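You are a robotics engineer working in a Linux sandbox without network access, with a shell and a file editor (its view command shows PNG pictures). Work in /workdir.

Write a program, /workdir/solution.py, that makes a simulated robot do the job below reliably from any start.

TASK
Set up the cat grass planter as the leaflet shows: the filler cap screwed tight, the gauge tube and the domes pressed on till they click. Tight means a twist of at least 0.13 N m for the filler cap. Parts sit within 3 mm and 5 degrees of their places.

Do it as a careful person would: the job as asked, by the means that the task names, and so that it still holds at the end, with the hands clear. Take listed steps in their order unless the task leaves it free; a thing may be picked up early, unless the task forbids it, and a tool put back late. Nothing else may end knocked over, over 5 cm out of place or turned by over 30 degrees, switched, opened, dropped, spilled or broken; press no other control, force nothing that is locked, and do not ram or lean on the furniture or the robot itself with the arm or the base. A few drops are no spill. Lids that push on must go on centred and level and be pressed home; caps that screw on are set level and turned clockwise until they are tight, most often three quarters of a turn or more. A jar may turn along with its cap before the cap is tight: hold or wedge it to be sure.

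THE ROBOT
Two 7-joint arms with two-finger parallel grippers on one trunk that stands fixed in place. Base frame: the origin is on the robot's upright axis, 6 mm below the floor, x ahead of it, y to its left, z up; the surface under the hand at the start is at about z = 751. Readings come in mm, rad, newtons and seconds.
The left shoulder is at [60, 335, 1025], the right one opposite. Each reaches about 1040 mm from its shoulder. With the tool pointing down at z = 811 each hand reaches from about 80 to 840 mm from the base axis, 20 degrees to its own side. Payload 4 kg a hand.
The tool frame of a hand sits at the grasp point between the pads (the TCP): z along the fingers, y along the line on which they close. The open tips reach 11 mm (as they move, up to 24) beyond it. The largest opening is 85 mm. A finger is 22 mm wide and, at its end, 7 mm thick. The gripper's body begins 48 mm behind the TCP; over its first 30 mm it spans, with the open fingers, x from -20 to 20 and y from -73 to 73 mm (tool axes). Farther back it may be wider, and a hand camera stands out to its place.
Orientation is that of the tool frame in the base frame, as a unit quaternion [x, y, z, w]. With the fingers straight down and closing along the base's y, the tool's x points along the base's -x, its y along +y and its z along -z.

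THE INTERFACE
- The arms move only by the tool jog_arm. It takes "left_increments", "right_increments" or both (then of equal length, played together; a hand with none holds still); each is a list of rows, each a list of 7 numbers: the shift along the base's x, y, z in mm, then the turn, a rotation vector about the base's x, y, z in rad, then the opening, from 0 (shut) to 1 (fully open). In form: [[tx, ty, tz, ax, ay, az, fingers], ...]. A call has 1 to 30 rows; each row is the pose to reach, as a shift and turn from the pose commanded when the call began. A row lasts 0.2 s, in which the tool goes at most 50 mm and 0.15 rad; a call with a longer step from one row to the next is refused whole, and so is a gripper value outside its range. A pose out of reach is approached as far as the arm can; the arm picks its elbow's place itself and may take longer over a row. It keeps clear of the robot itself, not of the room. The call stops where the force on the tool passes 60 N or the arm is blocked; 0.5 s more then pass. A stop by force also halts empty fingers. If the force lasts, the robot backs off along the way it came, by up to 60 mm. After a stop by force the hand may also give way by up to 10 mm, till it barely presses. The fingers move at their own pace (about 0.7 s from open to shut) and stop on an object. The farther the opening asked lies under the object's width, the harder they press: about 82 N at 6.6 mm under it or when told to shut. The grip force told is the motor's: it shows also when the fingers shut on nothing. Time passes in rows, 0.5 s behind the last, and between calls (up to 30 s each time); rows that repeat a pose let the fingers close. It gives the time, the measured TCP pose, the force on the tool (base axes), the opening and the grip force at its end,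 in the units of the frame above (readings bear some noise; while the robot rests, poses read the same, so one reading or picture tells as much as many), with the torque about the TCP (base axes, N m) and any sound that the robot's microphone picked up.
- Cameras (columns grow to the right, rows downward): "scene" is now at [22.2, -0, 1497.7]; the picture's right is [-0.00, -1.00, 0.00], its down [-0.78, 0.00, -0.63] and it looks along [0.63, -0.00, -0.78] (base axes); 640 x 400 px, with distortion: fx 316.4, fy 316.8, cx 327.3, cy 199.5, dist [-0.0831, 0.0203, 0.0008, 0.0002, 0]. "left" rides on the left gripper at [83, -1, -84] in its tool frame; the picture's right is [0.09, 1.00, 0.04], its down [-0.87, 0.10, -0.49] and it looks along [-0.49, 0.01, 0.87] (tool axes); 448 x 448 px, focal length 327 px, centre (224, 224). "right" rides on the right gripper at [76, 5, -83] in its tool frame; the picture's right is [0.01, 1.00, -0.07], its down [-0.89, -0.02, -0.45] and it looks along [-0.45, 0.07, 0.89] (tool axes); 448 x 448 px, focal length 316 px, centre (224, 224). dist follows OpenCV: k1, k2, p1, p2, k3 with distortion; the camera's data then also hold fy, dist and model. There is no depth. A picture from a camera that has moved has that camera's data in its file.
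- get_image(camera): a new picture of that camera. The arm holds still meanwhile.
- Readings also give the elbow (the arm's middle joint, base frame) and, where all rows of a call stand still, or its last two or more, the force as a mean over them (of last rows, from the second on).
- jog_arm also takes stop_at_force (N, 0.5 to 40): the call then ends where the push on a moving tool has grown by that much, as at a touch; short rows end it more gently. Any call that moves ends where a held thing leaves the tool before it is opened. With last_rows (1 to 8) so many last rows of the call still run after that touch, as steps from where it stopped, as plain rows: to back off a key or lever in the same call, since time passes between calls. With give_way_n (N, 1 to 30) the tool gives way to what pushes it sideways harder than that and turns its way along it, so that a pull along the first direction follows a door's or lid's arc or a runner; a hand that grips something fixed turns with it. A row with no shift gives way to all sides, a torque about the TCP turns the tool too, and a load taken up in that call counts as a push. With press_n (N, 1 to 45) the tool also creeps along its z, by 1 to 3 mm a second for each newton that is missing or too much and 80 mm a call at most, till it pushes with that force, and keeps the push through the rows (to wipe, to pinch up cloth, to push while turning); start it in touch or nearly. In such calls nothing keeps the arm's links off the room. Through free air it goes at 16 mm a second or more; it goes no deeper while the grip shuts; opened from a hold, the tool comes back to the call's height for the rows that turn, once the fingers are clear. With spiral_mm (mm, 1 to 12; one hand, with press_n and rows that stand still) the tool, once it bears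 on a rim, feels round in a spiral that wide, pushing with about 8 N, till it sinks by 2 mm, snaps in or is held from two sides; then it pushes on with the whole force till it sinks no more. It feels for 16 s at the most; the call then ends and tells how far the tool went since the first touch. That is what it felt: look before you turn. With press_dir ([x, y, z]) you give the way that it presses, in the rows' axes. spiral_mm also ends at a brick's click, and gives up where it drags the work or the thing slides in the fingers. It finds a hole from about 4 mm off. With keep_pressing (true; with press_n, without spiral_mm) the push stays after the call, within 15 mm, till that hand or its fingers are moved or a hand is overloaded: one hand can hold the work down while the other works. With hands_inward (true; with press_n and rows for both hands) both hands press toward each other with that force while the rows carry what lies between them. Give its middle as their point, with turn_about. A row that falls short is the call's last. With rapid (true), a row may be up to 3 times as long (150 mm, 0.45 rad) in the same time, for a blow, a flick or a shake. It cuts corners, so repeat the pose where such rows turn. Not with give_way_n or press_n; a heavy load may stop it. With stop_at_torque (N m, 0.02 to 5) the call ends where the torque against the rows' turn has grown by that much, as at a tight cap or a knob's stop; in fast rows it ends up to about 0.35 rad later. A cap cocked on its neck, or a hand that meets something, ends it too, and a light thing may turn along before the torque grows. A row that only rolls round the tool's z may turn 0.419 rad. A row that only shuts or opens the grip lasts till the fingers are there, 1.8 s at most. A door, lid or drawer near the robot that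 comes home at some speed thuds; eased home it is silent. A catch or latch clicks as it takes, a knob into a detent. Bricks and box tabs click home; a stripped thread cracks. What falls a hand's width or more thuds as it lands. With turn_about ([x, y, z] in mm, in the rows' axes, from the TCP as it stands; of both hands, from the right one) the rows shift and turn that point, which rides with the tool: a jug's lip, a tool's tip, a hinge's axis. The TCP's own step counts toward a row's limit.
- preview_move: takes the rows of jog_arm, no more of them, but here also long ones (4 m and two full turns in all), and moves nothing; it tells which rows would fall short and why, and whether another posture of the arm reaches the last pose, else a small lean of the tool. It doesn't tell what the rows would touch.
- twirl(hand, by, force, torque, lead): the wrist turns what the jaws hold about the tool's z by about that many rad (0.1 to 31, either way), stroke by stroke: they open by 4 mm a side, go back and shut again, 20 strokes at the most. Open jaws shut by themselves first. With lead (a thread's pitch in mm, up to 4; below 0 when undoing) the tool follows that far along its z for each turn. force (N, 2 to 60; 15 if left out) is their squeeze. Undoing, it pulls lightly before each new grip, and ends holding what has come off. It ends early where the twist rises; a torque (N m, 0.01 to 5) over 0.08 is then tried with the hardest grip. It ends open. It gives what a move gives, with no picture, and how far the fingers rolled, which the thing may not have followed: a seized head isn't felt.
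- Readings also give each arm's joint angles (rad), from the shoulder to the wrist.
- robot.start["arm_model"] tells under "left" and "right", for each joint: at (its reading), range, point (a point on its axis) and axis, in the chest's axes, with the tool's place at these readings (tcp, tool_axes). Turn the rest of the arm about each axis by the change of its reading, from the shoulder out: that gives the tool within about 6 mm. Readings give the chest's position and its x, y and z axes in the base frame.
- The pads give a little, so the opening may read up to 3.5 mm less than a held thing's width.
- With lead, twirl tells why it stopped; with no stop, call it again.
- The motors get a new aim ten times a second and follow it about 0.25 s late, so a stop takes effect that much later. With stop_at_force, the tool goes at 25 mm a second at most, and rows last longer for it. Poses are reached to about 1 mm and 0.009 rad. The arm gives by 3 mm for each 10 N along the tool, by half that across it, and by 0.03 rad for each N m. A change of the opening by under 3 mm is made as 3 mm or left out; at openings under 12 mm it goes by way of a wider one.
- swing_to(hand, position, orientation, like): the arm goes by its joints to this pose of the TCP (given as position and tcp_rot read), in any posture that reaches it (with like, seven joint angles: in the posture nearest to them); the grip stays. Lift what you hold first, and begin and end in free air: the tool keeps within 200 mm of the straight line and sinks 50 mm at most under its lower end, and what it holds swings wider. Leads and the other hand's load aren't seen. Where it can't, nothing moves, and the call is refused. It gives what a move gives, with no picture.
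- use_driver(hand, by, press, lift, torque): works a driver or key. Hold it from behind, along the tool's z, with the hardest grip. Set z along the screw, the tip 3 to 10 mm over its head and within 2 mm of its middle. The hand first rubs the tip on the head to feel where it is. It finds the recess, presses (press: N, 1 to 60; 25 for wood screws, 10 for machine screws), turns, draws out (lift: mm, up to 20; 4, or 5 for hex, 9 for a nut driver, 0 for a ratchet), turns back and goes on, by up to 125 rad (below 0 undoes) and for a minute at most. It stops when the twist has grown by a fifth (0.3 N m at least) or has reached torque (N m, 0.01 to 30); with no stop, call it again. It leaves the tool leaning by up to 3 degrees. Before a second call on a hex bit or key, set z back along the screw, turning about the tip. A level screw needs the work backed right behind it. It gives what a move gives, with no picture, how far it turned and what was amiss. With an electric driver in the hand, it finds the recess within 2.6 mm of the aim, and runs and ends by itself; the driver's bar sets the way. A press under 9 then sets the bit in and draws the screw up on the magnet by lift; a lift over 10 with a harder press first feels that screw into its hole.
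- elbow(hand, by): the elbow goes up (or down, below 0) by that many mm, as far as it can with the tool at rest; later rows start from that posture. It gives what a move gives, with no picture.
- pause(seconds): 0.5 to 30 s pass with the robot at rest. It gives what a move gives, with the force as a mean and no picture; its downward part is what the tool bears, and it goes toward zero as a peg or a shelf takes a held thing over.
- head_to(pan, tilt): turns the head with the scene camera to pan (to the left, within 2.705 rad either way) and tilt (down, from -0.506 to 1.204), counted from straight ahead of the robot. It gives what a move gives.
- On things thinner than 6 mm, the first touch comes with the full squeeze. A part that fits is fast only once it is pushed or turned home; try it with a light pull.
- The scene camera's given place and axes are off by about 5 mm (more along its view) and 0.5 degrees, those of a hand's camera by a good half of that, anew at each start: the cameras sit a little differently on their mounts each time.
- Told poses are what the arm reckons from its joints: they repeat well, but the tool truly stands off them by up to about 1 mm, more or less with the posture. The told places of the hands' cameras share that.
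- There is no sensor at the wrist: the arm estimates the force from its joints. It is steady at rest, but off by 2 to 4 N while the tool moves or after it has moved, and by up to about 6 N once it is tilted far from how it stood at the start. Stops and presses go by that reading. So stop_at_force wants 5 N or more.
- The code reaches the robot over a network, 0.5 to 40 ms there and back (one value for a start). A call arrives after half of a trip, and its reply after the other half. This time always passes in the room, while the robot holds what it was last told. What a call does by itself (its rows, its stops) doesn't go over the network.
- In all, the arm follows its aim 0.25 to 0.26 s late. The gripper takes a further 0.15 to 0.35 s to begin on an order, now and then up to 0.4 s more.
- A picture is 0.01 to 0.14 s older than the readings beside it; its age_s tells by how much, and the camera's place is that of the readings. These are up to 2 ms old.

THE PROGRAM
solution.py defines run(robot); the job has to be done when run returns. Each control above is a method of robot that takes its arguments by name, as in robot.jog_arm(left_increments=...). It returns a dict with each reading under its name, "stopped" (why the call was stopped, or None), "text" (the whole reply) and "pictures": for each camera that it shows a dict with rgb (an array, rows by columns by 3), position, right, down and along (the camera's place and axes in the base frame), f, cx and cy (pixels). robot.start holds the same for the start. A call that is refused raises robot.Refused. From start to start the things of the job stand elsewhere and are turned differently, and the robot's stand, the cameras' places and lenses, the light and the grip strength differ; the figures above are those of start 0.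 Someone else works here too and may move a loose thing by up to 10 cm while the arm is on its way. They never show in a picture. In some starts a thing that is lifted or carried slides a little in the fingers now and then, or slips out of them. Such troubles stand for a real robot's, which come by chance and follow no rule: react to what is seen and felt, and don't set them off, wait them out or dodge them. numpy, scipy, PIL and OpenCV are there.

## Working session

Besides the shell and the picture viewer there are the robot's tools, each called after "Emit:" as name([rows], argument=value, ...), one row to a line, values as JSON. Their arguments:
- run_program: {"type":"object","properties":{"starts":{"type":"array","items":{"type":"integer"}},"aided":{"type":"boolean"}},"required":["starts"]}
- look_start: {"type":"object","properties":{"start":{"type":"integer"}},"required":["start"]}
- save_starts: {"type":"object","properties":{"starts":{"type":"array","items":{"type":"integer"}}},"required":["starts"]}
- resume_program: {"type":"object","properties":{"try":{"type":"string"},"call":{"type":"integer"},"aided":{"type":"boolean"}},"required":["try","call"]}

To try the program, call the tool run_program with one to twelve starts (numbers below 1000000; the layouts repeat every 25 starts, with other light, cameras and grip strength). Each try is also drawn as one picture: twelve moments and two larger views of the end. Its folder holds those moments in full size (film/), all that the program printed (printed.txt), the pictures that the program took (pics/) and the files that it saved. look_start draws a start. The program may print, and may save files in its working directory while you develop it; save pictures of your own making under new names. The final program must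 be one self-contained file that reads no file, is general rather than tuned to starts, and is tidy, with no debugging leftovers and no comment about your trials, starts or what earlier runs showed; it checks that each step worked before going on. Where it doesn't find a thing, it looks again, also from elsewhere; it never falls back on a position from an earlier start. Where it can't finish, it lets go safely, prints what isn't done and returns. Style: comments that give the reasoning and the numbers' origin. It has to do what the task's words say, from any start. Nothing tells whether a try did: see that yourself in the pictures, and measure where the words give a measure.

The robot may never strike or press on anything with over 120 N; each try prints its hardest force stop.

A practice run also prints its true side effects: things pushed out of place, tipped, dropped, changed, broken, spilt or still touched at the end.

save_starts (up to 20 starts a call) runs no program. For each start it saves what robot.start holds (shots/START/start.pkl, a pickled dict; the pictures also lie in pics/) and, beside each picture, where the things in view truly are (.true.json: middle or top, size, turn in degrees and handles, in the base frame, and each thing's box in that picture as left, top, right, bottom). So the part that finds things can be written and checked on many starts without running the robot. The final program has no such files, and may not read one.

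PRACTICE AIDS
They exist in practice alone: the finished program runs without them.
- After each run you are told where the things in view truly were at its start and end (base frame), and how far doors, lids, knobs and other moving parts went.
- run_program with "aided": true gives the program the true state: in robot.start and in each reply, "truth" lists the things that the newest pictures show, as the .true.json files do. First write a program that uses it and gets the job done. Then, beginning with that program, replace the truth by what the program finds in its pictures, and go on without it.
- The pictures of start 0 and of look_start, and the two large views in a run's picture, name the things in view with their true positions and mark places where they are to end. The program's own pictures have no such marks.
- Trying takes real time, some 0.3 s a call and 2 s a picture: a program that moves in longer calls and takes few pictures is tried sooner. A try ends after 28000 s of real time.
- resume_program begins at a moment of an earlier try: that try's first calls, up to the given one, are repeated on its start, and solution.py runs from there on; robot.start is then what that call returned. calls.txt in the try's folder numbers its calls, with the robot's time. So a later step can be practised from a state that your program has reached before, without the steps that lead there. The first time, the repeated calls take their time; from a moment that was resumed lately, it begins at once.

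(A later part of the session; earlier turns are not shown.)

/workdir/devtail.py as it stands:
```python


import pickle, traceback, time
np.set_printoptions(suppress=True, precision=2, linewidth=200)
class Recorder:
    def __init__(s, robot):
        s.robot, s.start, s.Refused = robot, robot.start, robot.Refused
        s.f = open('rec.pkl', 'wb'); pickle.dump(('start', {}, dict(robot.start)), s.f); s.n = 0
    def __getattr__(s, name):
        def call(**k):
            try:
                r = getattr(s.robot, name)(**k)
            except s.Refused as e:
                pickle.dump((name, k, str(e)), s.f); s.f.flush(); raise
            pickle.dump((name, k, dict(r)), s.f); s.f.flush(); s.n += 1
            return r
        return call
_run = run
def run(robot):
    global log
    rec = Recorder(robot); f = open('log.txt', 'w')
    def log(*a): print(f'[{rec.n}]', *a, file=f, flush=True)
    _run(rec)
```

```bash
cd /workdir && ls && wc -l src/*.py && cat build.sh && cat src/a_*.py src/b_*.py
```

```text
__pycache__
build.sh
cal.pkl
dev.py
devtail.py
exp
hist.py
holds.py
ins.py
mont.py
moved.py
pics
runs
shots
slides.py
solution.py
src
start0
t1.py
t10.py
t11.py
t12.py
t13.py
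t14.py
t15.py
t16.py
t17.py
t2.py
t3.py
t4.py
t5.py
t6.py
t7.py
t8.py
t9.py
tl.py
tr.py
vu.py
   81 src/a_head.py
  109 src/b_shape.py
   73 src/c_parts.py
  151 src/d_view.py
  141 src/e_hand.py
  136 src/f_find.py
  273 src/g_bench.py
  197 src/h_plan.py
  375 src/i_job.py
 1536 total
#!/bin/bash
cd /workdir; cat src/*.py $1 devtail.py > solution.py; python3 -m py_compile solution.py && wc -l solution.py
from collections import namedtuple
from copy import copy
from functools import lru_cache
from itertools import product

import cv2
import numpy as np
from scipy.spatial.transform import Rotation

rad = np.radians
UP = np.array([0.0, 0.0, 1.0])


def log(*a): print(' ', *a, file=LOGF, flush=True)  # DEV
import sys; LOGF = sys.stdout  # DEV
class Trouble(Exception):
    """A step went wrong in a way that a fresh look and a new attempt may mend."""


def unit(v):
    return np.asarray(v, float) / np.linalg.norm(v, axis=-1, keepdims=True)


def turn(rotvec):
    return Rotation.from_rotvec(rotvec).as_matrix()


def wrap(angle):
    return (angle + np.pi) % (2 * np.pi) - np.pi


def heading(v):
    return np.arctan2(v[1], v[0])


def level(angle):
    return np.array([np.cos(angle), np.sin(angle), 0.0])


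class Pose:
    """A rigid placement: p is the origin, the columns of R are the axes."""

    def __init__(self, p, R=np.eye(3)):
        self.p, self.R = np.array(p, float), np.array(R, float)

    @staticmethod
    def along(p, axis):
        """The pose at p whose z points along the axis."""
        z = unit(axis)
        x = unit(np.cross([0, 1, 0] if abs(z[1]) < 0.9 else [1, 0, 0], z))
        return Pose(p, np.column_stack([x, np.cross(z, x), z]))

    def __call__(self, points):
        return np.asarray(points, float) @ self.R.T + self.p

    def __mul__(self, other):
        return Pose(self(other.p), self.R @ other.R)

    def local(self, points):
        return (np.asarray(points, float) - self.p) @ self.R

    def inverse(self):
        return Pose(-self.p @ self.R, self.R.T)

    def moved(self, shift, rotvec=(0, 0, 0), about=None):
        """Turned about a point (its origin by default), then shifted; all in the outer axes."""
        about = self.p if about is None else about
        Q = turn(rotvec)
        return Pose(about + Q @ (self.p - about) + shift, Q @ self.R)

    @property
    def axis(self):
        return self.R[:, 2]

    @property
    def lean(self):
        return np.arccos(np.clip(self.R[2, 2], -1, 1))


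def grid(xs, ys, zs=(0.0,)):
    return np.stack(np.meshgrid(xs, ys, zs), -1).reshape(-1, 3).astype(float)


# ---------------------------------------------------------------- shapes

def circle(r, z, x=0.0, y=0.0):
    """Points and tangents of a level circle, about one for each 2 mm."""
    a = np.linspace(0, 2 * np.pi, max(16, int(np.pi * r)), endpoint=False)
    c, s = np.cos(a), np.sin(a)
    return np.column_stack([x + r * c, y + r * s, z + 0 * a, -s, c, 0 * a])


def line(a, b, step=2.5):
    """Points and tangents of a straight edge, short of its corners."""
    a, b = np.array(a, float), np.array(b, float)
    n = max(1, int(np.linalg.norm(b - a) / step))
    t = (np.arange(n)[:, None] + 0.5) / n
    return np.hstack([a + t * (b - a), np.tile(unit(b - a), (n, 1))])


def rectangle(hx, hy, z):
    """A level rectangle; its long sides are sampled more thinly so that the ends count too."""
    return np.vstack([line((-hx + 3, s * hy, z), (hx - 3, s * hy, z), 5) for s in (-1, 1)] +
                     [line((s * hx, -hy + 3, z), (s * hx, hy - 3, z), 2) for s in (-1, 1)])


def box(low, high):
    """Signed distance, roughly, to a box (negative inside)."""
    middle, half = np.add(low, high) / 2, np.subtract(high, low) / 2

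    def distance(P):
        d = np.abs(P - middle) - half
        return np.linalg.norm(np.maximum(d, 0), axis=-1) + np.minimum(d.max(-1), 0)
    return distance


def lathe(profile, x=0.0, y=0.0):
    """Signed distance, roughly, to an upright solid of revolution given as (r, z) from its foot up."""
    r, z = np.array(profile, float).T

    def distance(P):
        out = np.hypot(P[..., 0] - x, P[..., 1] - y) - np.interp(P[..., 2], z, r)
        over = np.maximum(z[0] - P[..., 2], P[..., 2] - z[-1])
        return np.hypot(np.maximum(out, 0), np.maximum(over, 0)) + np.minimum(np.maximum(out, over), 0)
    return distance


def hollow(solid, *cuts):
    return lambda P: np.max([solid(P)] + [-cut(P) for cut in cuts], axis=0)


def union(*solids):
    return lambda P: np.min([solid(P) for solid in solids], axis=0)


class Shape:
    """What a thing looks like: its sharp edges, the flanks that give a round thing's outline,
    and its bulk, which hides some of them. shade tells how much an edge in brightness counts
    beside one in colour: little for coloured things, whose shadows would mislead.
    Of a clear thing, only the edges on its silhouette show."""

    def __init__(self, bulk, edges, flanks=(), shade=1.0, clear=False):
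        self.bulk, self.edges, self.flanks, self.shade, self.clear = bulk, np.vstack(edges), flanks, shade, clear

    def seen_from(self, eye):
        """Points and tangents of the edges that show from the eye, all in the shape's frame."""
        edges = [self.edges]
        for (r0, z0), (r1, z1) in self.flanks:
            # The eye's rays graze a cone where its radius, continued to the eye's height,
            # is the eye's distance from the axis times the cosine of the angle between them.
            cosine = (r0 + (r1 - r0) * (eye[2] - z0) / (z1 - z0)) / max(np.hypot(*eye[:2]), 1e-6)
            if abs(cosine) < 0.95:
                for side in (-1, 1):
                    out = level(heading(eye) + side * np.arccos(cosine))
                    edges.append(line(out * r0 + UP * z0, out * r1 + UP * z1))
        edges = np.vstack(edges)
        return edges[~hidden(self.bulk, edges[:, :3], eye, self.clear)]


def hidden(bulk, points, eye, behind_too=False):
    """Which points have the bulk between them and the eye, or else, if asked, behind them."""
    steps = np.concatenate([np.arange(-12 if behind_too else 1, 12, 1.0), np.arange(12, 100, 2.0)])
    rays = points[:, None] + steps[:, None] * unit(eye - points)[:, None]
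    return (bulk(rays) < -0.25).any(1)


class Round(Shape):
    """A round part from its (r, z) profile. sharp lists the corners that show as edges, bore is the
    profile of a hollow that opens on top, and slope the rise of its axis when it lies on its side."""

    def __init__(self, profile, sharp, bore=(), slope=0.0, shade=0.25, clear=False):
        self.profile, self.slope = np.array(profile, float), rad(slope)
        self.radius, self.height = self.profile.max(0)
        edges = [circle(*profile[i]) for i in sharp] + [circle(*corner) for corner in bore]
        self.solid = lathe(profile)
        bulk = hollow(self.solid, lathe([*bore, (bore[-1][0], 999)])) if bore else self.solid
        super().__init__(bulk, edges, [(a, b) for a, b in zip(profile, profile[1:]) if b[1] - a[1] > 4], shade, clear)
        self.skin = np.vstack([circle(self.radius_at(z) - 2.5, z)[::5, :3] for z in np.linspace(3, self.height - 2, 5)])

    def radius_at(self, z):
        return np.interp(z, *self.profile.T[::-1])

    def resting(self, axis):
        """Its pose with this axis, with its middle over the origin and its lowest point at z = 0."""
        r, z = self.profile.T
        foot = np.max(r * np.hypot(*axis[:2]) - z * axis[2])
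        return Pose.along([*(-axis[:2] * self.height / 2), foot], axis)

    def lying(self, yaw):
        return self.resting(np.cos(self.slope) * level(yaw) + np.sin(self.slope) * UP)
```

```bash
cd /workdir && cat src/c_*.py src/d_*.py
```

```text
# Sizes in mm, measured on the planter's parts in calibrated pictures. Each frame has its origin
# at the middle of the underside and z up. In the trough and the deck, x runs toward the gauge.
HOLES, FILLER, GAUGE = (-62.0, 0.0, 62.0), -117.0, 114.0
BOARD_HALF, BOARD_THICK = (410.0, 170.0), 8.0

BOARD = Shape(box((-410, -170, -BOARD_THICK), (410, 170, 0)), [rectangle(*BOARD_HALF, 0)[::4]])
TROUGH = Shape(
    union(box((-155, -50, 0), (155, 50, 5)),
          hollow(box((-145, -27, 0), (145, 27, 61)), box((-141, -23, 8), (141, 23, 99))),
          hollow(lathe([(15, 0), (15, 29)], GAUGE), lathe([(10.7, 8), (10.7, 99)], GAUGE))),
    [rectangle(145, 27, 61), rectangle(141, 23, 61), rectangle(155, 50, 5)[::2],
     circle(15, 29, GAUGE), circle(10.7, 29, GAUGE)])
RINGS = union(*[lathe([(r, 0), (r, 12)], x, y) for x, y, r in
                ((210, -50, 18), (280, -50, 18), (350, -50, 18), (210, -125, 16))])      # fixed to the board
DECK = Shape(
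    union(hollow(box((-145, -27, 6), (145, 27, 18.4)), *[lathe([(18.5, -9), (18.5, 30)], x) for x in HOLES]),
          lathe([(11.5, 18), (11.5, 29.5)], FILLER), lathe([(10, 18), (10, 27)], GAUGE)),
    [rectangle(145, 27, 18.4), circle(11.5, 29.5, FILLER), circle(7.5, 29.5, FILLER),
     circle(10, 27, GAUGE), circle(7, 27, GAUGE)] + [circle(18.5, 18.4, x) for x in HOLES], shade=0.7)
DECK.radius, DECK.height, DECK.skin = 148.0, 30.0, grid(np.linspace(-135, 135, 10), (-22, 22), (15,))
FLOAT = Round([(9.7, 0), (10, 18.3), (6, 20), (6, 77.5), (4, 80)], sharp=(0, 1, 3), slope=-3)
CAP = Round([(15.3, 0), (15.7, 17), (14, 18)], sharp=(0, 1))
TUBE = Round([(12.8, 0), (12.8, 35), (11, 37)], sharp=(0, 1, 2), clear=True)
POT = Round([(15.2, 0), (17.5, 40), (21.8, 40.2), (21.8, 53.4), (19.2, 53.5), (19.2, 59)],
            sharp=(0, 2, 3, 5), bore=[(12, 4), (14.5, 59)], slope=9)
PELLET = Round([(11.2, 0), (13.6, 38), (13.7, 65.5)], sharp=(0, 2), slope=2, shade=0.5)
DOME = Round([(21.6, 0), (21.4, 29), (20.3, 31), (8, 35)], sharp=(0, 2))
HELD_DOME = Round([(22.1, 0), (22, 29), (20.8, 31.5), (8, 35.5)], sharp=(0, 1, 2, 3), clear=True)      # the hand shades its top, whose edge then fades

NAMES = {DECK: "deck", FLOAT: "float", CAP: "cap", TUBE: "tube", POT: "pot", PELLET: "pellet", DOME: "dome"}  # DEV

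# Hue (degrees), saturation and value, lowest and highest, where the board's grey is 100. The
# ranges are wide, as the colours vary; they only tell where it is worth looking for an outline.
TINTS = {
    FLOAT: [((-35, 0.5, 35), (26, 1, 999))],
    CAP: [((195, 0.3, 50), (250, 1, 999))],
    TUBE: [((160, 0.09, 45), (235, 0.48, 999))],
    POT: [((8, 0.45, 35), (72, 1, 999)), ((90, 0.27, 12), (165, 1, 999))],
    PELLET: [((0, 0.28, 12), (52, 1, 120))],
    DOME: [((55, 0.06, 50), (175, 0.42, 999))],
}


def tip_reach(gap):
    """How far the finger tips stand beyond the TCP: they swing on 57 mm links, 11 mm when open."""
    return np.sqrt(57.15 ** 2 - (gap / 2 - 5) ** 2) - 32.1


def finger_blocks(gap):
    """Corners, in the tool frame, of convex blocks that together cover both fingers."""
    g, tip = gap / 2, tip_reach(gap)
    # Each block is a side view as (y, z) corners and a half width in x.
    blocks = [([(g, tip), (g + 7.5, tip), (g + 14.5, tip - 7), (g + 14.5, tip - 40), (g, tip - 38)], 11),
              ([(g + 3, tip - 36), (g + 17, tip - 30), (g + 31, tip - 52), (g + 26, tip - 62), (g + 3, tip - 50)], 14),
              ([(g + 2, tip - 42), (g + 14, tip - 42), (20, -80), (5, -80)], 19.5),
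              ([(g + 14, tip - 56), (g + 31, tip - 52), (73, -75), (45, -85)], 14)]
    return [np.array([(x, side * y, z) for y, z in outline for x in (-half, half)])
            for side in (-1, 1) for outline, half in blocks]


def open_pads():
    """The edges that the hand's own camera sees on its wide open fingers, in the tool frame:
    tip and far side of each rubber pad, and the lit flank behind its 1.5 mm of rubber."""
    g, tip, edges = 42.6, tip_reach(85.2), []
    for s in -1, 1:
        edges += [line((-7, s * g, tip), (7, s * g, tip), 2), line((11, s * g, tip - 2.5), (11, s * (g + 6), tip - 2.5), 1)]
        edges += [line((x, s * y, tip - 6), (x, s * y, tip - 34), 4) for x, y in ((-11, g), (11, g + 1.5), (11, g + 6.8))]
    return Shape(box((0, 0, 0), (0, 0, 0)), edges)


PADS = open_pads()


# ---------------------------------------------------------------- pictures

class View:
    """A picture with its camera's pose; for a hand camera also the tool's pose and the gap."""

    def __init__(self, picture, mount=None, tool=None, gap=None):
        axes = np.column_stack([picture[k] for k in ("right", "down", "along")])
        self.told = Pose(picture["position"], Rotation.from_matrix(axes).as_matrix())
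        self.camera = self.told * mount if mount else self.told
        self.tool = tool
        self.focal = np.array([picture["f"], picture.get("fy", picture["f"])])
        self.centre = np.array([picture["cx"], picture["cy"]]) - 0.5
        self.dist = np.array(picture.get("dist", np.zeros(5)), float)
        self.raw = cv2.GaussianBlur(np.asarray(picture["rgb"], np.float32), (0, 0), 0.8)
        self.size = np.array(self.raw.shape[1::-1])
        self.balance(np.median(self.raw) * np.ones(3))
        self.covered = np.zeros(self.raw.shape[:2], np.uint8)
        for corners in finger_blocks(gap) if tool else ():
            self.cover(tool(corners))

    def balance(self, grey):
        """Scales the channels so that this colour becomes 100, 100, 100, and splits the picture
        into brightness, red against green and blue against yellow."""
        self.rgb = self.raw * (100 / np.maximum(grey, 1)).astype(np.float32)
        r, g, b = cv2.split(self.rgb)
        self.planes = cv2.merge([(r + g + b) / 3, r - g, b - (r + g) / 2])
        self.hsv = cv2.cvtColor(self.rgb, cv2.COLOR_RGB2HSV)
        self.hsv[..., 0] = (self.hsv[..., 0] + 60) % 360 - 60
        self.fields = {}

    def tinted(self, shape):
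        """1 where the picture has a colour that this part may have."""
        if shape not in self.fields:
            inside = [((self.hsv >= low) & (self.hsv <= high)).all(-1) for low, high in TINTS[shape]]
            self.fields[shape] = np.any(inside, axis=0).astype(np.float32)
        return self.fields[shape]

    def project(self, points, camera=None):
        v = (camera or self.camera).local(points)
        xy = v[..., :2] / np.maximum(v[..., 2:], 1.0)
        if self.dist.any():
            r2 = np.minimum((xy ** 2).sum(-1, keepdims=True), 3.0)
            xy = xy * (1 + self.dist[0] * r2 + self.dist[1] * r2 ** 2)
        return xy * self.focal + self.centre

    def on_plane(self, pixels, z):
        """Where the pixels' rays meet the level plane at height z."""
        xy = seen = (np.asarray(pixels, float) - self.centre) / self.focal
        for _ in range(5):
            r2 = (xy ** 2).sum(-1, keepdims=True)
            xy = seen / (1 + self.dist[0] * r2 + self.dist[1] * r2 ** 2)
        ray = np.concatenate([xy, np.ones_like(xy[..., :1])], -1) @ self.camera.R.T
        return self.camera.p + ray * (z - self.camera.p[2]) / np.minimum(ray[..., 2:], -0.05)

    def shows(self, points, hidden_too=False):
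        """Which points lie in the picture, and not behind the fingers or whatever else is covered."""
        uv = self.project(points)
        inside = ((uv > 3) & (uv < self.size - 4)).all(-1)
        return inside if hidden_too else inside & (self.sample(self.covered, uv[None])[0] == 0)

    def cover(self, points):
        """Sets aside the part of the picture that these points span, with a margin."""
        hull = cv2.convexHull(np.round(self.project(points)).astype(np.int32))
        cv2.fillConvexPoly(self.covered, hull, 1)
        cv2.polylines(self.covered, [hull], True, 1, 7)

    @staticmethod
    def sample(image, uv):
        uv = np.asarray(uv, np.float32)
        return cv2.remap(image, uv[..., 0], uv[..., 1], cv2.INTER_LINEAR, borderMode=cv2.BORDER_REPLICATE)

    def outline(self, shape, pose):
        """The shape's visible edge points: in its own frame, as pixels, and their normals there."""
        edges = shape.seen_from(pose.local(self.camera.p))
        points = pose(edges[:, :3])
        uv = self.project(points)
        tangent = self.project(points + 0.1 * edges[:, 3:] @ pose.R.T) - uv
        normal = unit(tangent[:, ::-1] * [-1, 1] + 1e-9)
        keep = self.shows(points, shape is PADS) if len(points) else np.zeros(0, bool)
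        return edges[keep, :3], uv[keep], normal[keep]

    def edge_field(self, shade, blur):
        """Each pixel's edge as a vector at twice the edge's angle, of length 1 for a clear edge.
        Doubling makes light-to-dark and dark-to-light alike, and lets clutter average out."""
        if (shade, blur) not in self.fields:
            weighted = self.planes * np.float32([shade, 1, 1]) / 8
            square = ((cv2.Sobel(weighted, -1, 1, 0) + 1j * cv2.Sobel(weighted, -1, 0, 1)) ** 2).sum(-1)
            field = cv2.GaussianBlur(cv2.merge([square.real, square.imag]), (0, 0), blur)
            self.fields[shade, blur] = field / (np.linalg.norm(field, axis=-1, keepdims=True) + 4)
        return self.fields[shade, blur]

    def score(self, shape, pose, shifts, blur=1.0):
        """For each shift of the pose, how well the outline lies on edges: 1 at best, 0 on clutter."""
        points, _, normal = self.outline(shape, pose)
        if len(points) < 8:
            return np.zeros(len(shifts))
        some = np.linspace(0, len(points) - 1, min(len(points), 60)).astype(int)
        nx, ny = normal[some].T
        field = self.sample(self.edge_field(shape.shade, blur), self.project(pose(points[some]) + shifts[:, None]))
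        return (field[..., 0] * (nx * nx - ny * ny) + field[..., 1] * 2 * nx * ny).mean(1)

    def match(self, shape, pose, reach):
        """Looks across each edge, up to reach pixels, for the picture's own edge."""
        points, uv, normal = self.outline(shape, pose)
        if not len(points):
            return points, uv, normal, np.zeros(0)
        offsets = np.arange(-reach - 1.5, reach + 1.6, 0.5)
        across = uv[:, None] + offsets[:, None] * normal[:, None]
        along = 1.5 * normal[:, None, ::-1] * [-1, 1]
        strip = sum(self.sample(self.planes, across + k * along) for k in (-1, 0, 1)) / 3
        step = np.linalg.norm((strip[:, 4:] - strip[:, :-4]) * [shape.shade, 1, 1], axis=-1)
        offsets = offsets[3:-3]
        before, here, after = step[:, :-2], step[:, 1:-1], step[:, 2:]
        peak = (here >= before) & (here > after)
        merit = peak * here / (here + 20) * np.exp(-(offsets / reach) ** 2)
        i, k = np.arange(len(points)), merit.argmax(1)
        a, b, c = before[i, k], here[i, k], after[i, k]
        found = offsets[k] + 0.25 * (a - c) / np.minimum(a - 2 * b + c, -1e-6)
        weight = peak[i, k] * b ** 2 / (b ** 2 + 6 ** 2)
        return points, uv + np.where(weight > 0, found, 0)[:, None] * normal, normal, weight


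def fit(model, spread, reaches=(6, 4, 2.5, 2)):
    """Lays shapes on their edges in the pictures. model(x) lists (view, camera, shape, pose);
    x starts at zero and is expected within spread. Returns x and, for each entry of the model,
    the share of its visible edge that was found within a pixel."""
    spread = np.array(spread, float)
    x = np.zeros(len(spread))
    for reach in reaches:
        matches = []
        for view, camera, shape, pose in model(x):
            view.camera = camera
            matches.append(view.match(shape, pose, reach))
        strength = np.concatenate([m[3] for m in matches])

        def misses(at):
            return [((view.project(pose(points), camera) - uv) * normal).sum(1)
                    for (view, camera, _, pose), (points, uv, normal, _) in zip(model(at), matches)]

        miss = np.concatenate(misses(x))
        slope = np.column_stack([(np.concatenate(misses(x + 1e-3 * d)) - miss) * 1e3 for d in np.diag(spread)])
        step = np.zeros(len(x))
        for _ in range(5):
            # Neighbouring points err alike, so each counts as if it were good to two pixels only.
            weight = strength / (1 + ((miss + slope @ step) / (0.25 * reach)) ** 2) / 4
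            normal_matrix = slope.T @ (slope * weight[:, None]) + np.eye(len(x))
            step = -np.linalg.solve(normal_matrix, slope.T @ (weight * miss) + x / spread)
        x = x + step * spread
    return x, [float((m[3] * (np.abs(e) < 1)).sum() / max(len(e), 20)) for m, e in zip(matches, misses(x))]
```

```bash
cd /workdir && cat src/e_*.py src/f_*.py
```

```text
# ---------------------------------------------------------------- arms

UPPER_ARM, FOREARM, WRIST_TO_TCP = 420.8, 314.3, 309.5      # from the arm model
ELBOW_UP = [0.0, 0.4, -0.3, 1.5, 0.1, 1.0, 0.0]             # joint angles far from every limit


def tool_axes(yaw, tilt):
    """The fingers close along a level line. The camera is on the side of the heading yaw,
    and the fingers lean toward that side by tilt, which lengthens the reach."""
    c, s, ahead = np.cos(tilt), np.sin(tilt), level(yaw)
    return np.column_stack([c * ahead + s * UP, level(yaw - np.pi / 2), s * ahead - c * UP])


def tool_angles(R):
    return np.arctan2(R[0, 1], -R[1, 1]), np.arctan2(R[2, 0], -R[2, 2])


class Hand:
    """One arm with its gripper and camera. Both hands share the newest readings."""

    def __init__(self, robot, name, readings):
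        self.robot, self.name, self.readings = robot, name, readings
        self.side = 1 if name == "left" else -1
        self.shoulder = np.array([60.0, 335.0 * self.side, 1025.0])
        self.mount = Pose([0, 0, 0])
        self.opening = 85.0
        self.heard = ""

    def read(self, what):
        return np.array(self.readings[f"{self.name}_{what}"], float)

    @property
    def pose(self):
        return Pose(self.read("position"), Rotation.from_quat(self.read("tcp_rot")).as_matrix())

    @property
    def gap(self):
        return float(self.read("finger_gap"))

    @property
    def gripping(self):
        return self.read("gripper_force") > 2.5 and self.gap > 5

    def jog(self, poses, **options):
        """Runs through the poses, one a row; tells why it stopped early, if it did."""
        here = self.pose
        rows = [[*(q.p - here.p), *Rotation.from_matrix(q.R @ here.R.T).as_rotvec(), self.opening / 85] for q in poses]
        reply = self.robot.jog_arm(**{f"{self.name}_increments": np.array(rows).tolist()}, **options)
        self.readings.update(reply)
        self.heard += str(reply.get("heard") or "")
        if (reply["stopped"] and 'asked' not in reply["stopped"]) or reply.get("heard"): log("   reply:", reply["stopped"], reply.get("heard"))  # DEV
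        if "left the tool" in (reply["stopped"] or ""):
            raise Trouble("it slipped out of the fingers")
        return reply["stopped"]

    def ease(self, tool):
        """The room, about in rad, that the arm has left at this pose with its elbow up;
        negative where it can't get there."""
        wrist = tool.p - WRIST_TO_TCP * tool.axis
        stretch = wrist - self.shoulder
        length = np.linalg.norm(stretch)
        room = min(UPPER_ARM + FOREARM - 6 - length, length - 280, wrist[0] - 240) / 120
        if room < 0:
            return room
        raised = np.arccos((UPPER_ARM ** 2 + length ** 2 - FOREARM ** 2) / (2 * UPPER_ARM * length))
        out = stretch / length
        elbow = UPPER_ARM * (np.cos(raised) * out + np.sin(raised) * unit(UP - out * out[2]))
        forearm = unit(stretch - elbow) @ tool.R
        bend, roll = np.arccos(forearm[2]), abs(heading(forearm))
        # The wrist bends 2.04 rad and rolls 3.05 rad at most, and may flip over when it is straight.
        return min(room, 1.97 - bend, bend - 0.35, 2.8 - roll)

    def path(self, start, goal, pace=45.0):
        """Poses along the straight way, a row's worth apart, the wrist rolling by the far side."""
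        ends = []
        for tool in start, goal:
            yaw, tilt = tool_angles(tool.R)
            outward = heading(tool.p - WRIST_TO_TCP * tool.axis - self.shoulder)
            ends.append([*tool.p, outward + wrap(yaw - outward), tilt])
        way = np.subtract(ends[1], ends[0])
        rows = int(max(np.linalg.norm(way[:3]) / pace, np.linalg.norm(way[3:]) / 0.12)) + 1
        return [Pose(q[:3], tool_axes(*q[3:])) for q in np.linspace(*ends, rows + 1)[1:]]

    def move(self, goal, pace=45.0, within=2.5):
        """Goes through free air. Rows count from the commanded pose, which differs from the
        measured one after a push; so it goes again for whatever is left."""
        for _ in range(4):
            path = self.path(self.pose, goal, pace)
            if self.jog((path + path[-1:])[:30]):
                raise Trouble(f"the {self.name} arm met something")
            if np.linalg.norm(self.pose.p - goal.p) < within and np.abs(self.pose.R - goal.R).max() < 0.01 * within:
                return
        raise Trouble(f"the {self.name} arm fell short")

    def lower(self, goal, beyond=0.0, force=8.0):
        """Gets in line over the goal, then goes down slowly to it and so much beyond, or until it
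        touches; tells whether it touched."""
        drop = self.pose.p[2] - goal.p[2]
        heights = np.linspace(drop, -beyond, int(np.clip((drop + beyond) / 4, 2, 29)) + 1)[1:]
        return bool(self.jog([goal.moved(UP * z) for z in [*heights, -beyond]], stop_at_force=force))

    def push(self, force, rows=6):
        """Bears down with this force, and returns the way of it. The arm gives in such a way that
        a push straight down would drift outward by 0.13 mm for each mm, so it leans inward."""
        way = unit(-UP - 0.13 * level(heading(self.pose.p - self.shoulder)))
        self.jog([self.pose] * rows, press_n=force, press_dir=way.tolist())
        return way

    def grip(self, opening):
        self.opening = float(np.clip(opening, 0, 85))
        self.jog([self.pose] * 3)

    def park(self):
        """Out to its own side, at the height of the start: clear of the work, of the other arm
        and of the head's view. Swinging there also brings the arm back to a sound posture."""
        tool = Pose([400, 430 * self.side, 1080], tool_axes(0, 0.2))
        if np.linalg.norm(self.pose.p - tool.p) > 10:
            if self.pose.p[2] < 990:
                # A swing may sink by 50 mm, so it begins from higher up.
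                self.jog(self.path(self.pose, self.pose.moved(70 * UP + 30 * unit(tool.p - self.pose.p))))
            self.readings.update(self.robot.swing_to(
                hand=self.name, position=tool.p.tolist(), like=ELBOW_UP,
                orientation=Rotation.from_matrix(tool.R).as_quat().tolist()))

    def picture(self):
        return View(self.robot.get_image(camera=self.name)["pictures"][self.name], self.mount, self.pose, self.gap)

    def viewpoint(self, point, distance, swing, slant):
        """A pose in reach that shows the point from that distance, or None. The camera sits near
        (79, 0, -84), and the part of its picture that the fingers leave free is centred 15 degrees
        off the tool's axis. swing turns the view from the line of the arm, slant from the vertical."""
        sight = np.array([79, 0, -84]) + distance * np.array([-np.sin(rad(15)), 0, np.cos(rad(15))])
        for share in 1.0, 0.6, 0.3, 0.0:
            for tilt in rad([15, 8, 22, 30, 0, 38, 46]) + slant:
                R = tool_axes(heading(point - self.shoulder) + swing * share, tilt)
                tool = Pose(point - R @ sight, R)
                if self.ease(tool) > 0.1 and tilt < rad(50):
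                    return tool
        return None


# ---------------------------------------------------------------- finding things

SIGHT = 520.0       # farther off than this, a part is too few pixels wide to be told for sure


def middle(shape, pose):
    return pose(UP * shape.height / 2)


def end_for_end(shape, pose):
    return pose * Pose(UP * shape.height, turn([np.pi, 0, 0]))


def beyond_board(board, points):
    """How far the points lie outside the board's edge (negative on the board)."""
    return (np.abs(board.local(points)[..., :2]) - BOARD_HALF).max(-1)


def floor_at(board, points):
    return board.p[2] - BOARD_THICK * (beyond_board(board, points) > 0)


def in_sight(view, shape, pose):
    near = np.linalg.norm(pose.p - view.camera.p) < SIGHT
    return near and view.shows(pose(shape.skin)).mean() > (0.3 if shape is DECK else 0.75)


def likeness(view, shape, pose):
    """How much the picture looks like this part at this pose, by outline and by colour, 0 to 1."""
    skin = pose(shape.skin)
    skin = skin[view.shows(skin)]
    if len(skin) < 3:
        return 0.0
    tint = view.sample(view.tinted(shape), view.project(skin)[None]).mean()
    return float(view.score(shape, pose, np.zeros((1, 3)))[0] * min(1.0, tint / (0.3 if shape.clear else 0.6)))


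def suggest(view, shape, rests, grounds):
    """Poses, likeliest first, at which the picture may show the part in one of these rest poses.
    Each ground is a height and a test for the points that it lies under."""
    tinted = view.tinted(shape)
    pixels = 2 * np.argwhere(cv2.blur(tinted, (15, 15))[::2, ::2] > 0.15)[:, ::-1]
    tile = pixels // 64 @ [1, 100]
    found = []
    for rest, (z, under) in product(rests, grounds):
        up = middle(shape, rest)[2]
        spots = view.on_plane(pixels, z + up) - UP * up
        possible = under(spots) & (np.linalg.norm(spots - view.camera.p, axis=1) < SIGHT)
        for t in np.unique(tile[possible]):
            near = spots[possible & (tile == t)]
            near = near[view.sample(tinted, view.project(rest(shape.skin) + near[:, None])).mean(1) > 0.45]
            if len(near):
                centre = near.mean(0)
                score = view.score(shape, rest.moved(centre), near - centre)
                found.append((score.max(), rest.moved(near[score.argmax()])))
    return [pose for score, pose in sorted(found, key=lambda f: -f[0]) if score > 0.4]


def fit_round(views, shape, pose, height=0.5, lean=rad(0.3)):
    """Fits a round part, with this much doubt about its height and lean; returns pose and likeness."""
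    def model(x):
        moved = pose.moved(x[:3], x[3:], middle(shape, pose))
        return [(view, view.camera, shape, moved) for view in views]
    x, _ = fit(model, [4, 4, height, lean, lean, rad(10) * np.sin(pose.lean) + 1e-4], (5, 3, 2))
    pose = model(x)[0][3]
    return pose, np.mean(sorted(likeness(view, shape, pose) for view in views)[-2:])


def near_edge(board, shape, pose):
    return -12 < beyond_board(board, middle(shape, pose)) < shape.radius + 15


def settle(views, board, shape, pose):
    """Fits a loose round part to the views that show it, in a pose in which it can rest."""
    views = [view for view in views if in_sight(view, shape, pose)]
    if not views:
        return pose, 0.0
    if not near_edge(board, shape, pose):
        return fit_round(views, shape, pose)
    if pose.lean > rad(50):
        return fit_round(views, shape, pose, 4, rad(5))
    # Near the board's edge it stands on the board, on the table, or leans from the one to the other.
    # Where its top is, which shows best, tells which of these can be.
    r, h = shape.radius_at(0), shape.height - 3
    top = fit_round(views, shape, pose, 4, rad(8))[0](UP * h)
    at = board.local(top)
    outward = board.R @ (at - np.clip(at, [-BOARD_HALF[0], -BOARD_HALF[1], -999], [*BOARD_HALF, 999]))
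    over, options = np.linalg.norm(outward), []
    if not 5 < over < r - 3:
        flat, quality = fit_round(views, shape, Pose([*top[:2], board.p[2] - BOARD_THICK * (over > 5)]))
        options.append((quality - 0.05, flat, quality))
    if over > 5:
        chord = (over + r + np.sqrt(max((over + r) ** 2 - 4 * BOARD_THICK * h, 0))) / 2
        sine = min(BOARD_THICK / chord, 0.45)
        leaning = shape.resting(unit(outward) * sine + UP * np.sqrt(1 - sine ** 2))
        leaning = leaning.moved([*(top - leaning(UP * h))[:2], board.p[2] - BOARD_THICK])
        leaning, quality = fit_round(views, shape, leaning, 0.7, rad(1))
        options.append((quality, leaning, quality))
    return max(options, key=lambda option: option[0])[1:]


def sweep(view, shapes, centre, shifts, count, yaws=rad(np.arange(-180, 0, 3))):
    """The likeliest level poses of something long, tried at every shift and heading."""
    score = np.array([sum(view.score(shape, Pose(centre, turn(UP * yaw)), shifts, 1.5) for shape in shapes) for yaw in yaws])
    for _ in range(count):
        a, i = np.unravel_index(score.argmax(), score.shape)
        yield Pose(centre + shifts[i], turn(UP * yaws[a]))
        score[:, np.linalg.norm(shifts - shifts[i], axis=1) < 20] = 0


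def fit_level(views, shapes, pose, spread, reaches=(5, 3, 2)):
    """Fits x, y, z and heading; returns the pose and the share of its edges that was found."""
    def model(x):
        moved = pose.moved(x[:3], UP * x[3])
        return [(view, view.camera, shape, moved) for view in views for shape in shapes]
    x, found = fit(model, spread, reaches)
    return pose.moved(x[:3], UP * x[3]), np.mean(found)


def either_way(views, shape, pose, spread):
    """Fits something that looks nearly the same end for end, whichever way suits better."""
    return max((fit_level(views, [shape], pose.moved(0, UP * yaw), spread) for yaw in (0, np.pi)), key=lambda f: f[1])


def balance_on_board(view, board):
    """Takes the board's grey as neutral, which removes the camera's colour cast and exposure."""
    points = board(grid(np.arange(-395, 400, 10), np.arange(-155, 160, 10)))
    points = points[view.shows(points)]
    if len(points) > 20:
        colours = view.sample(view.raw, view.project(points)[None])[0] + 1
        alike = np.abs(np.log(colours[:, None] / colours[::10])).max(-1) < 0.12
        pale = np.ptp(colours[::10], axis=1) < 0.3 * colours[::10].max(1)
        dark = colours[::10].mean(1) < 165
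        view.balance(np.median(colours[alike[:, (alike.sum(0) * (0.05 + pale * dark)).argmax()]], 0))
```

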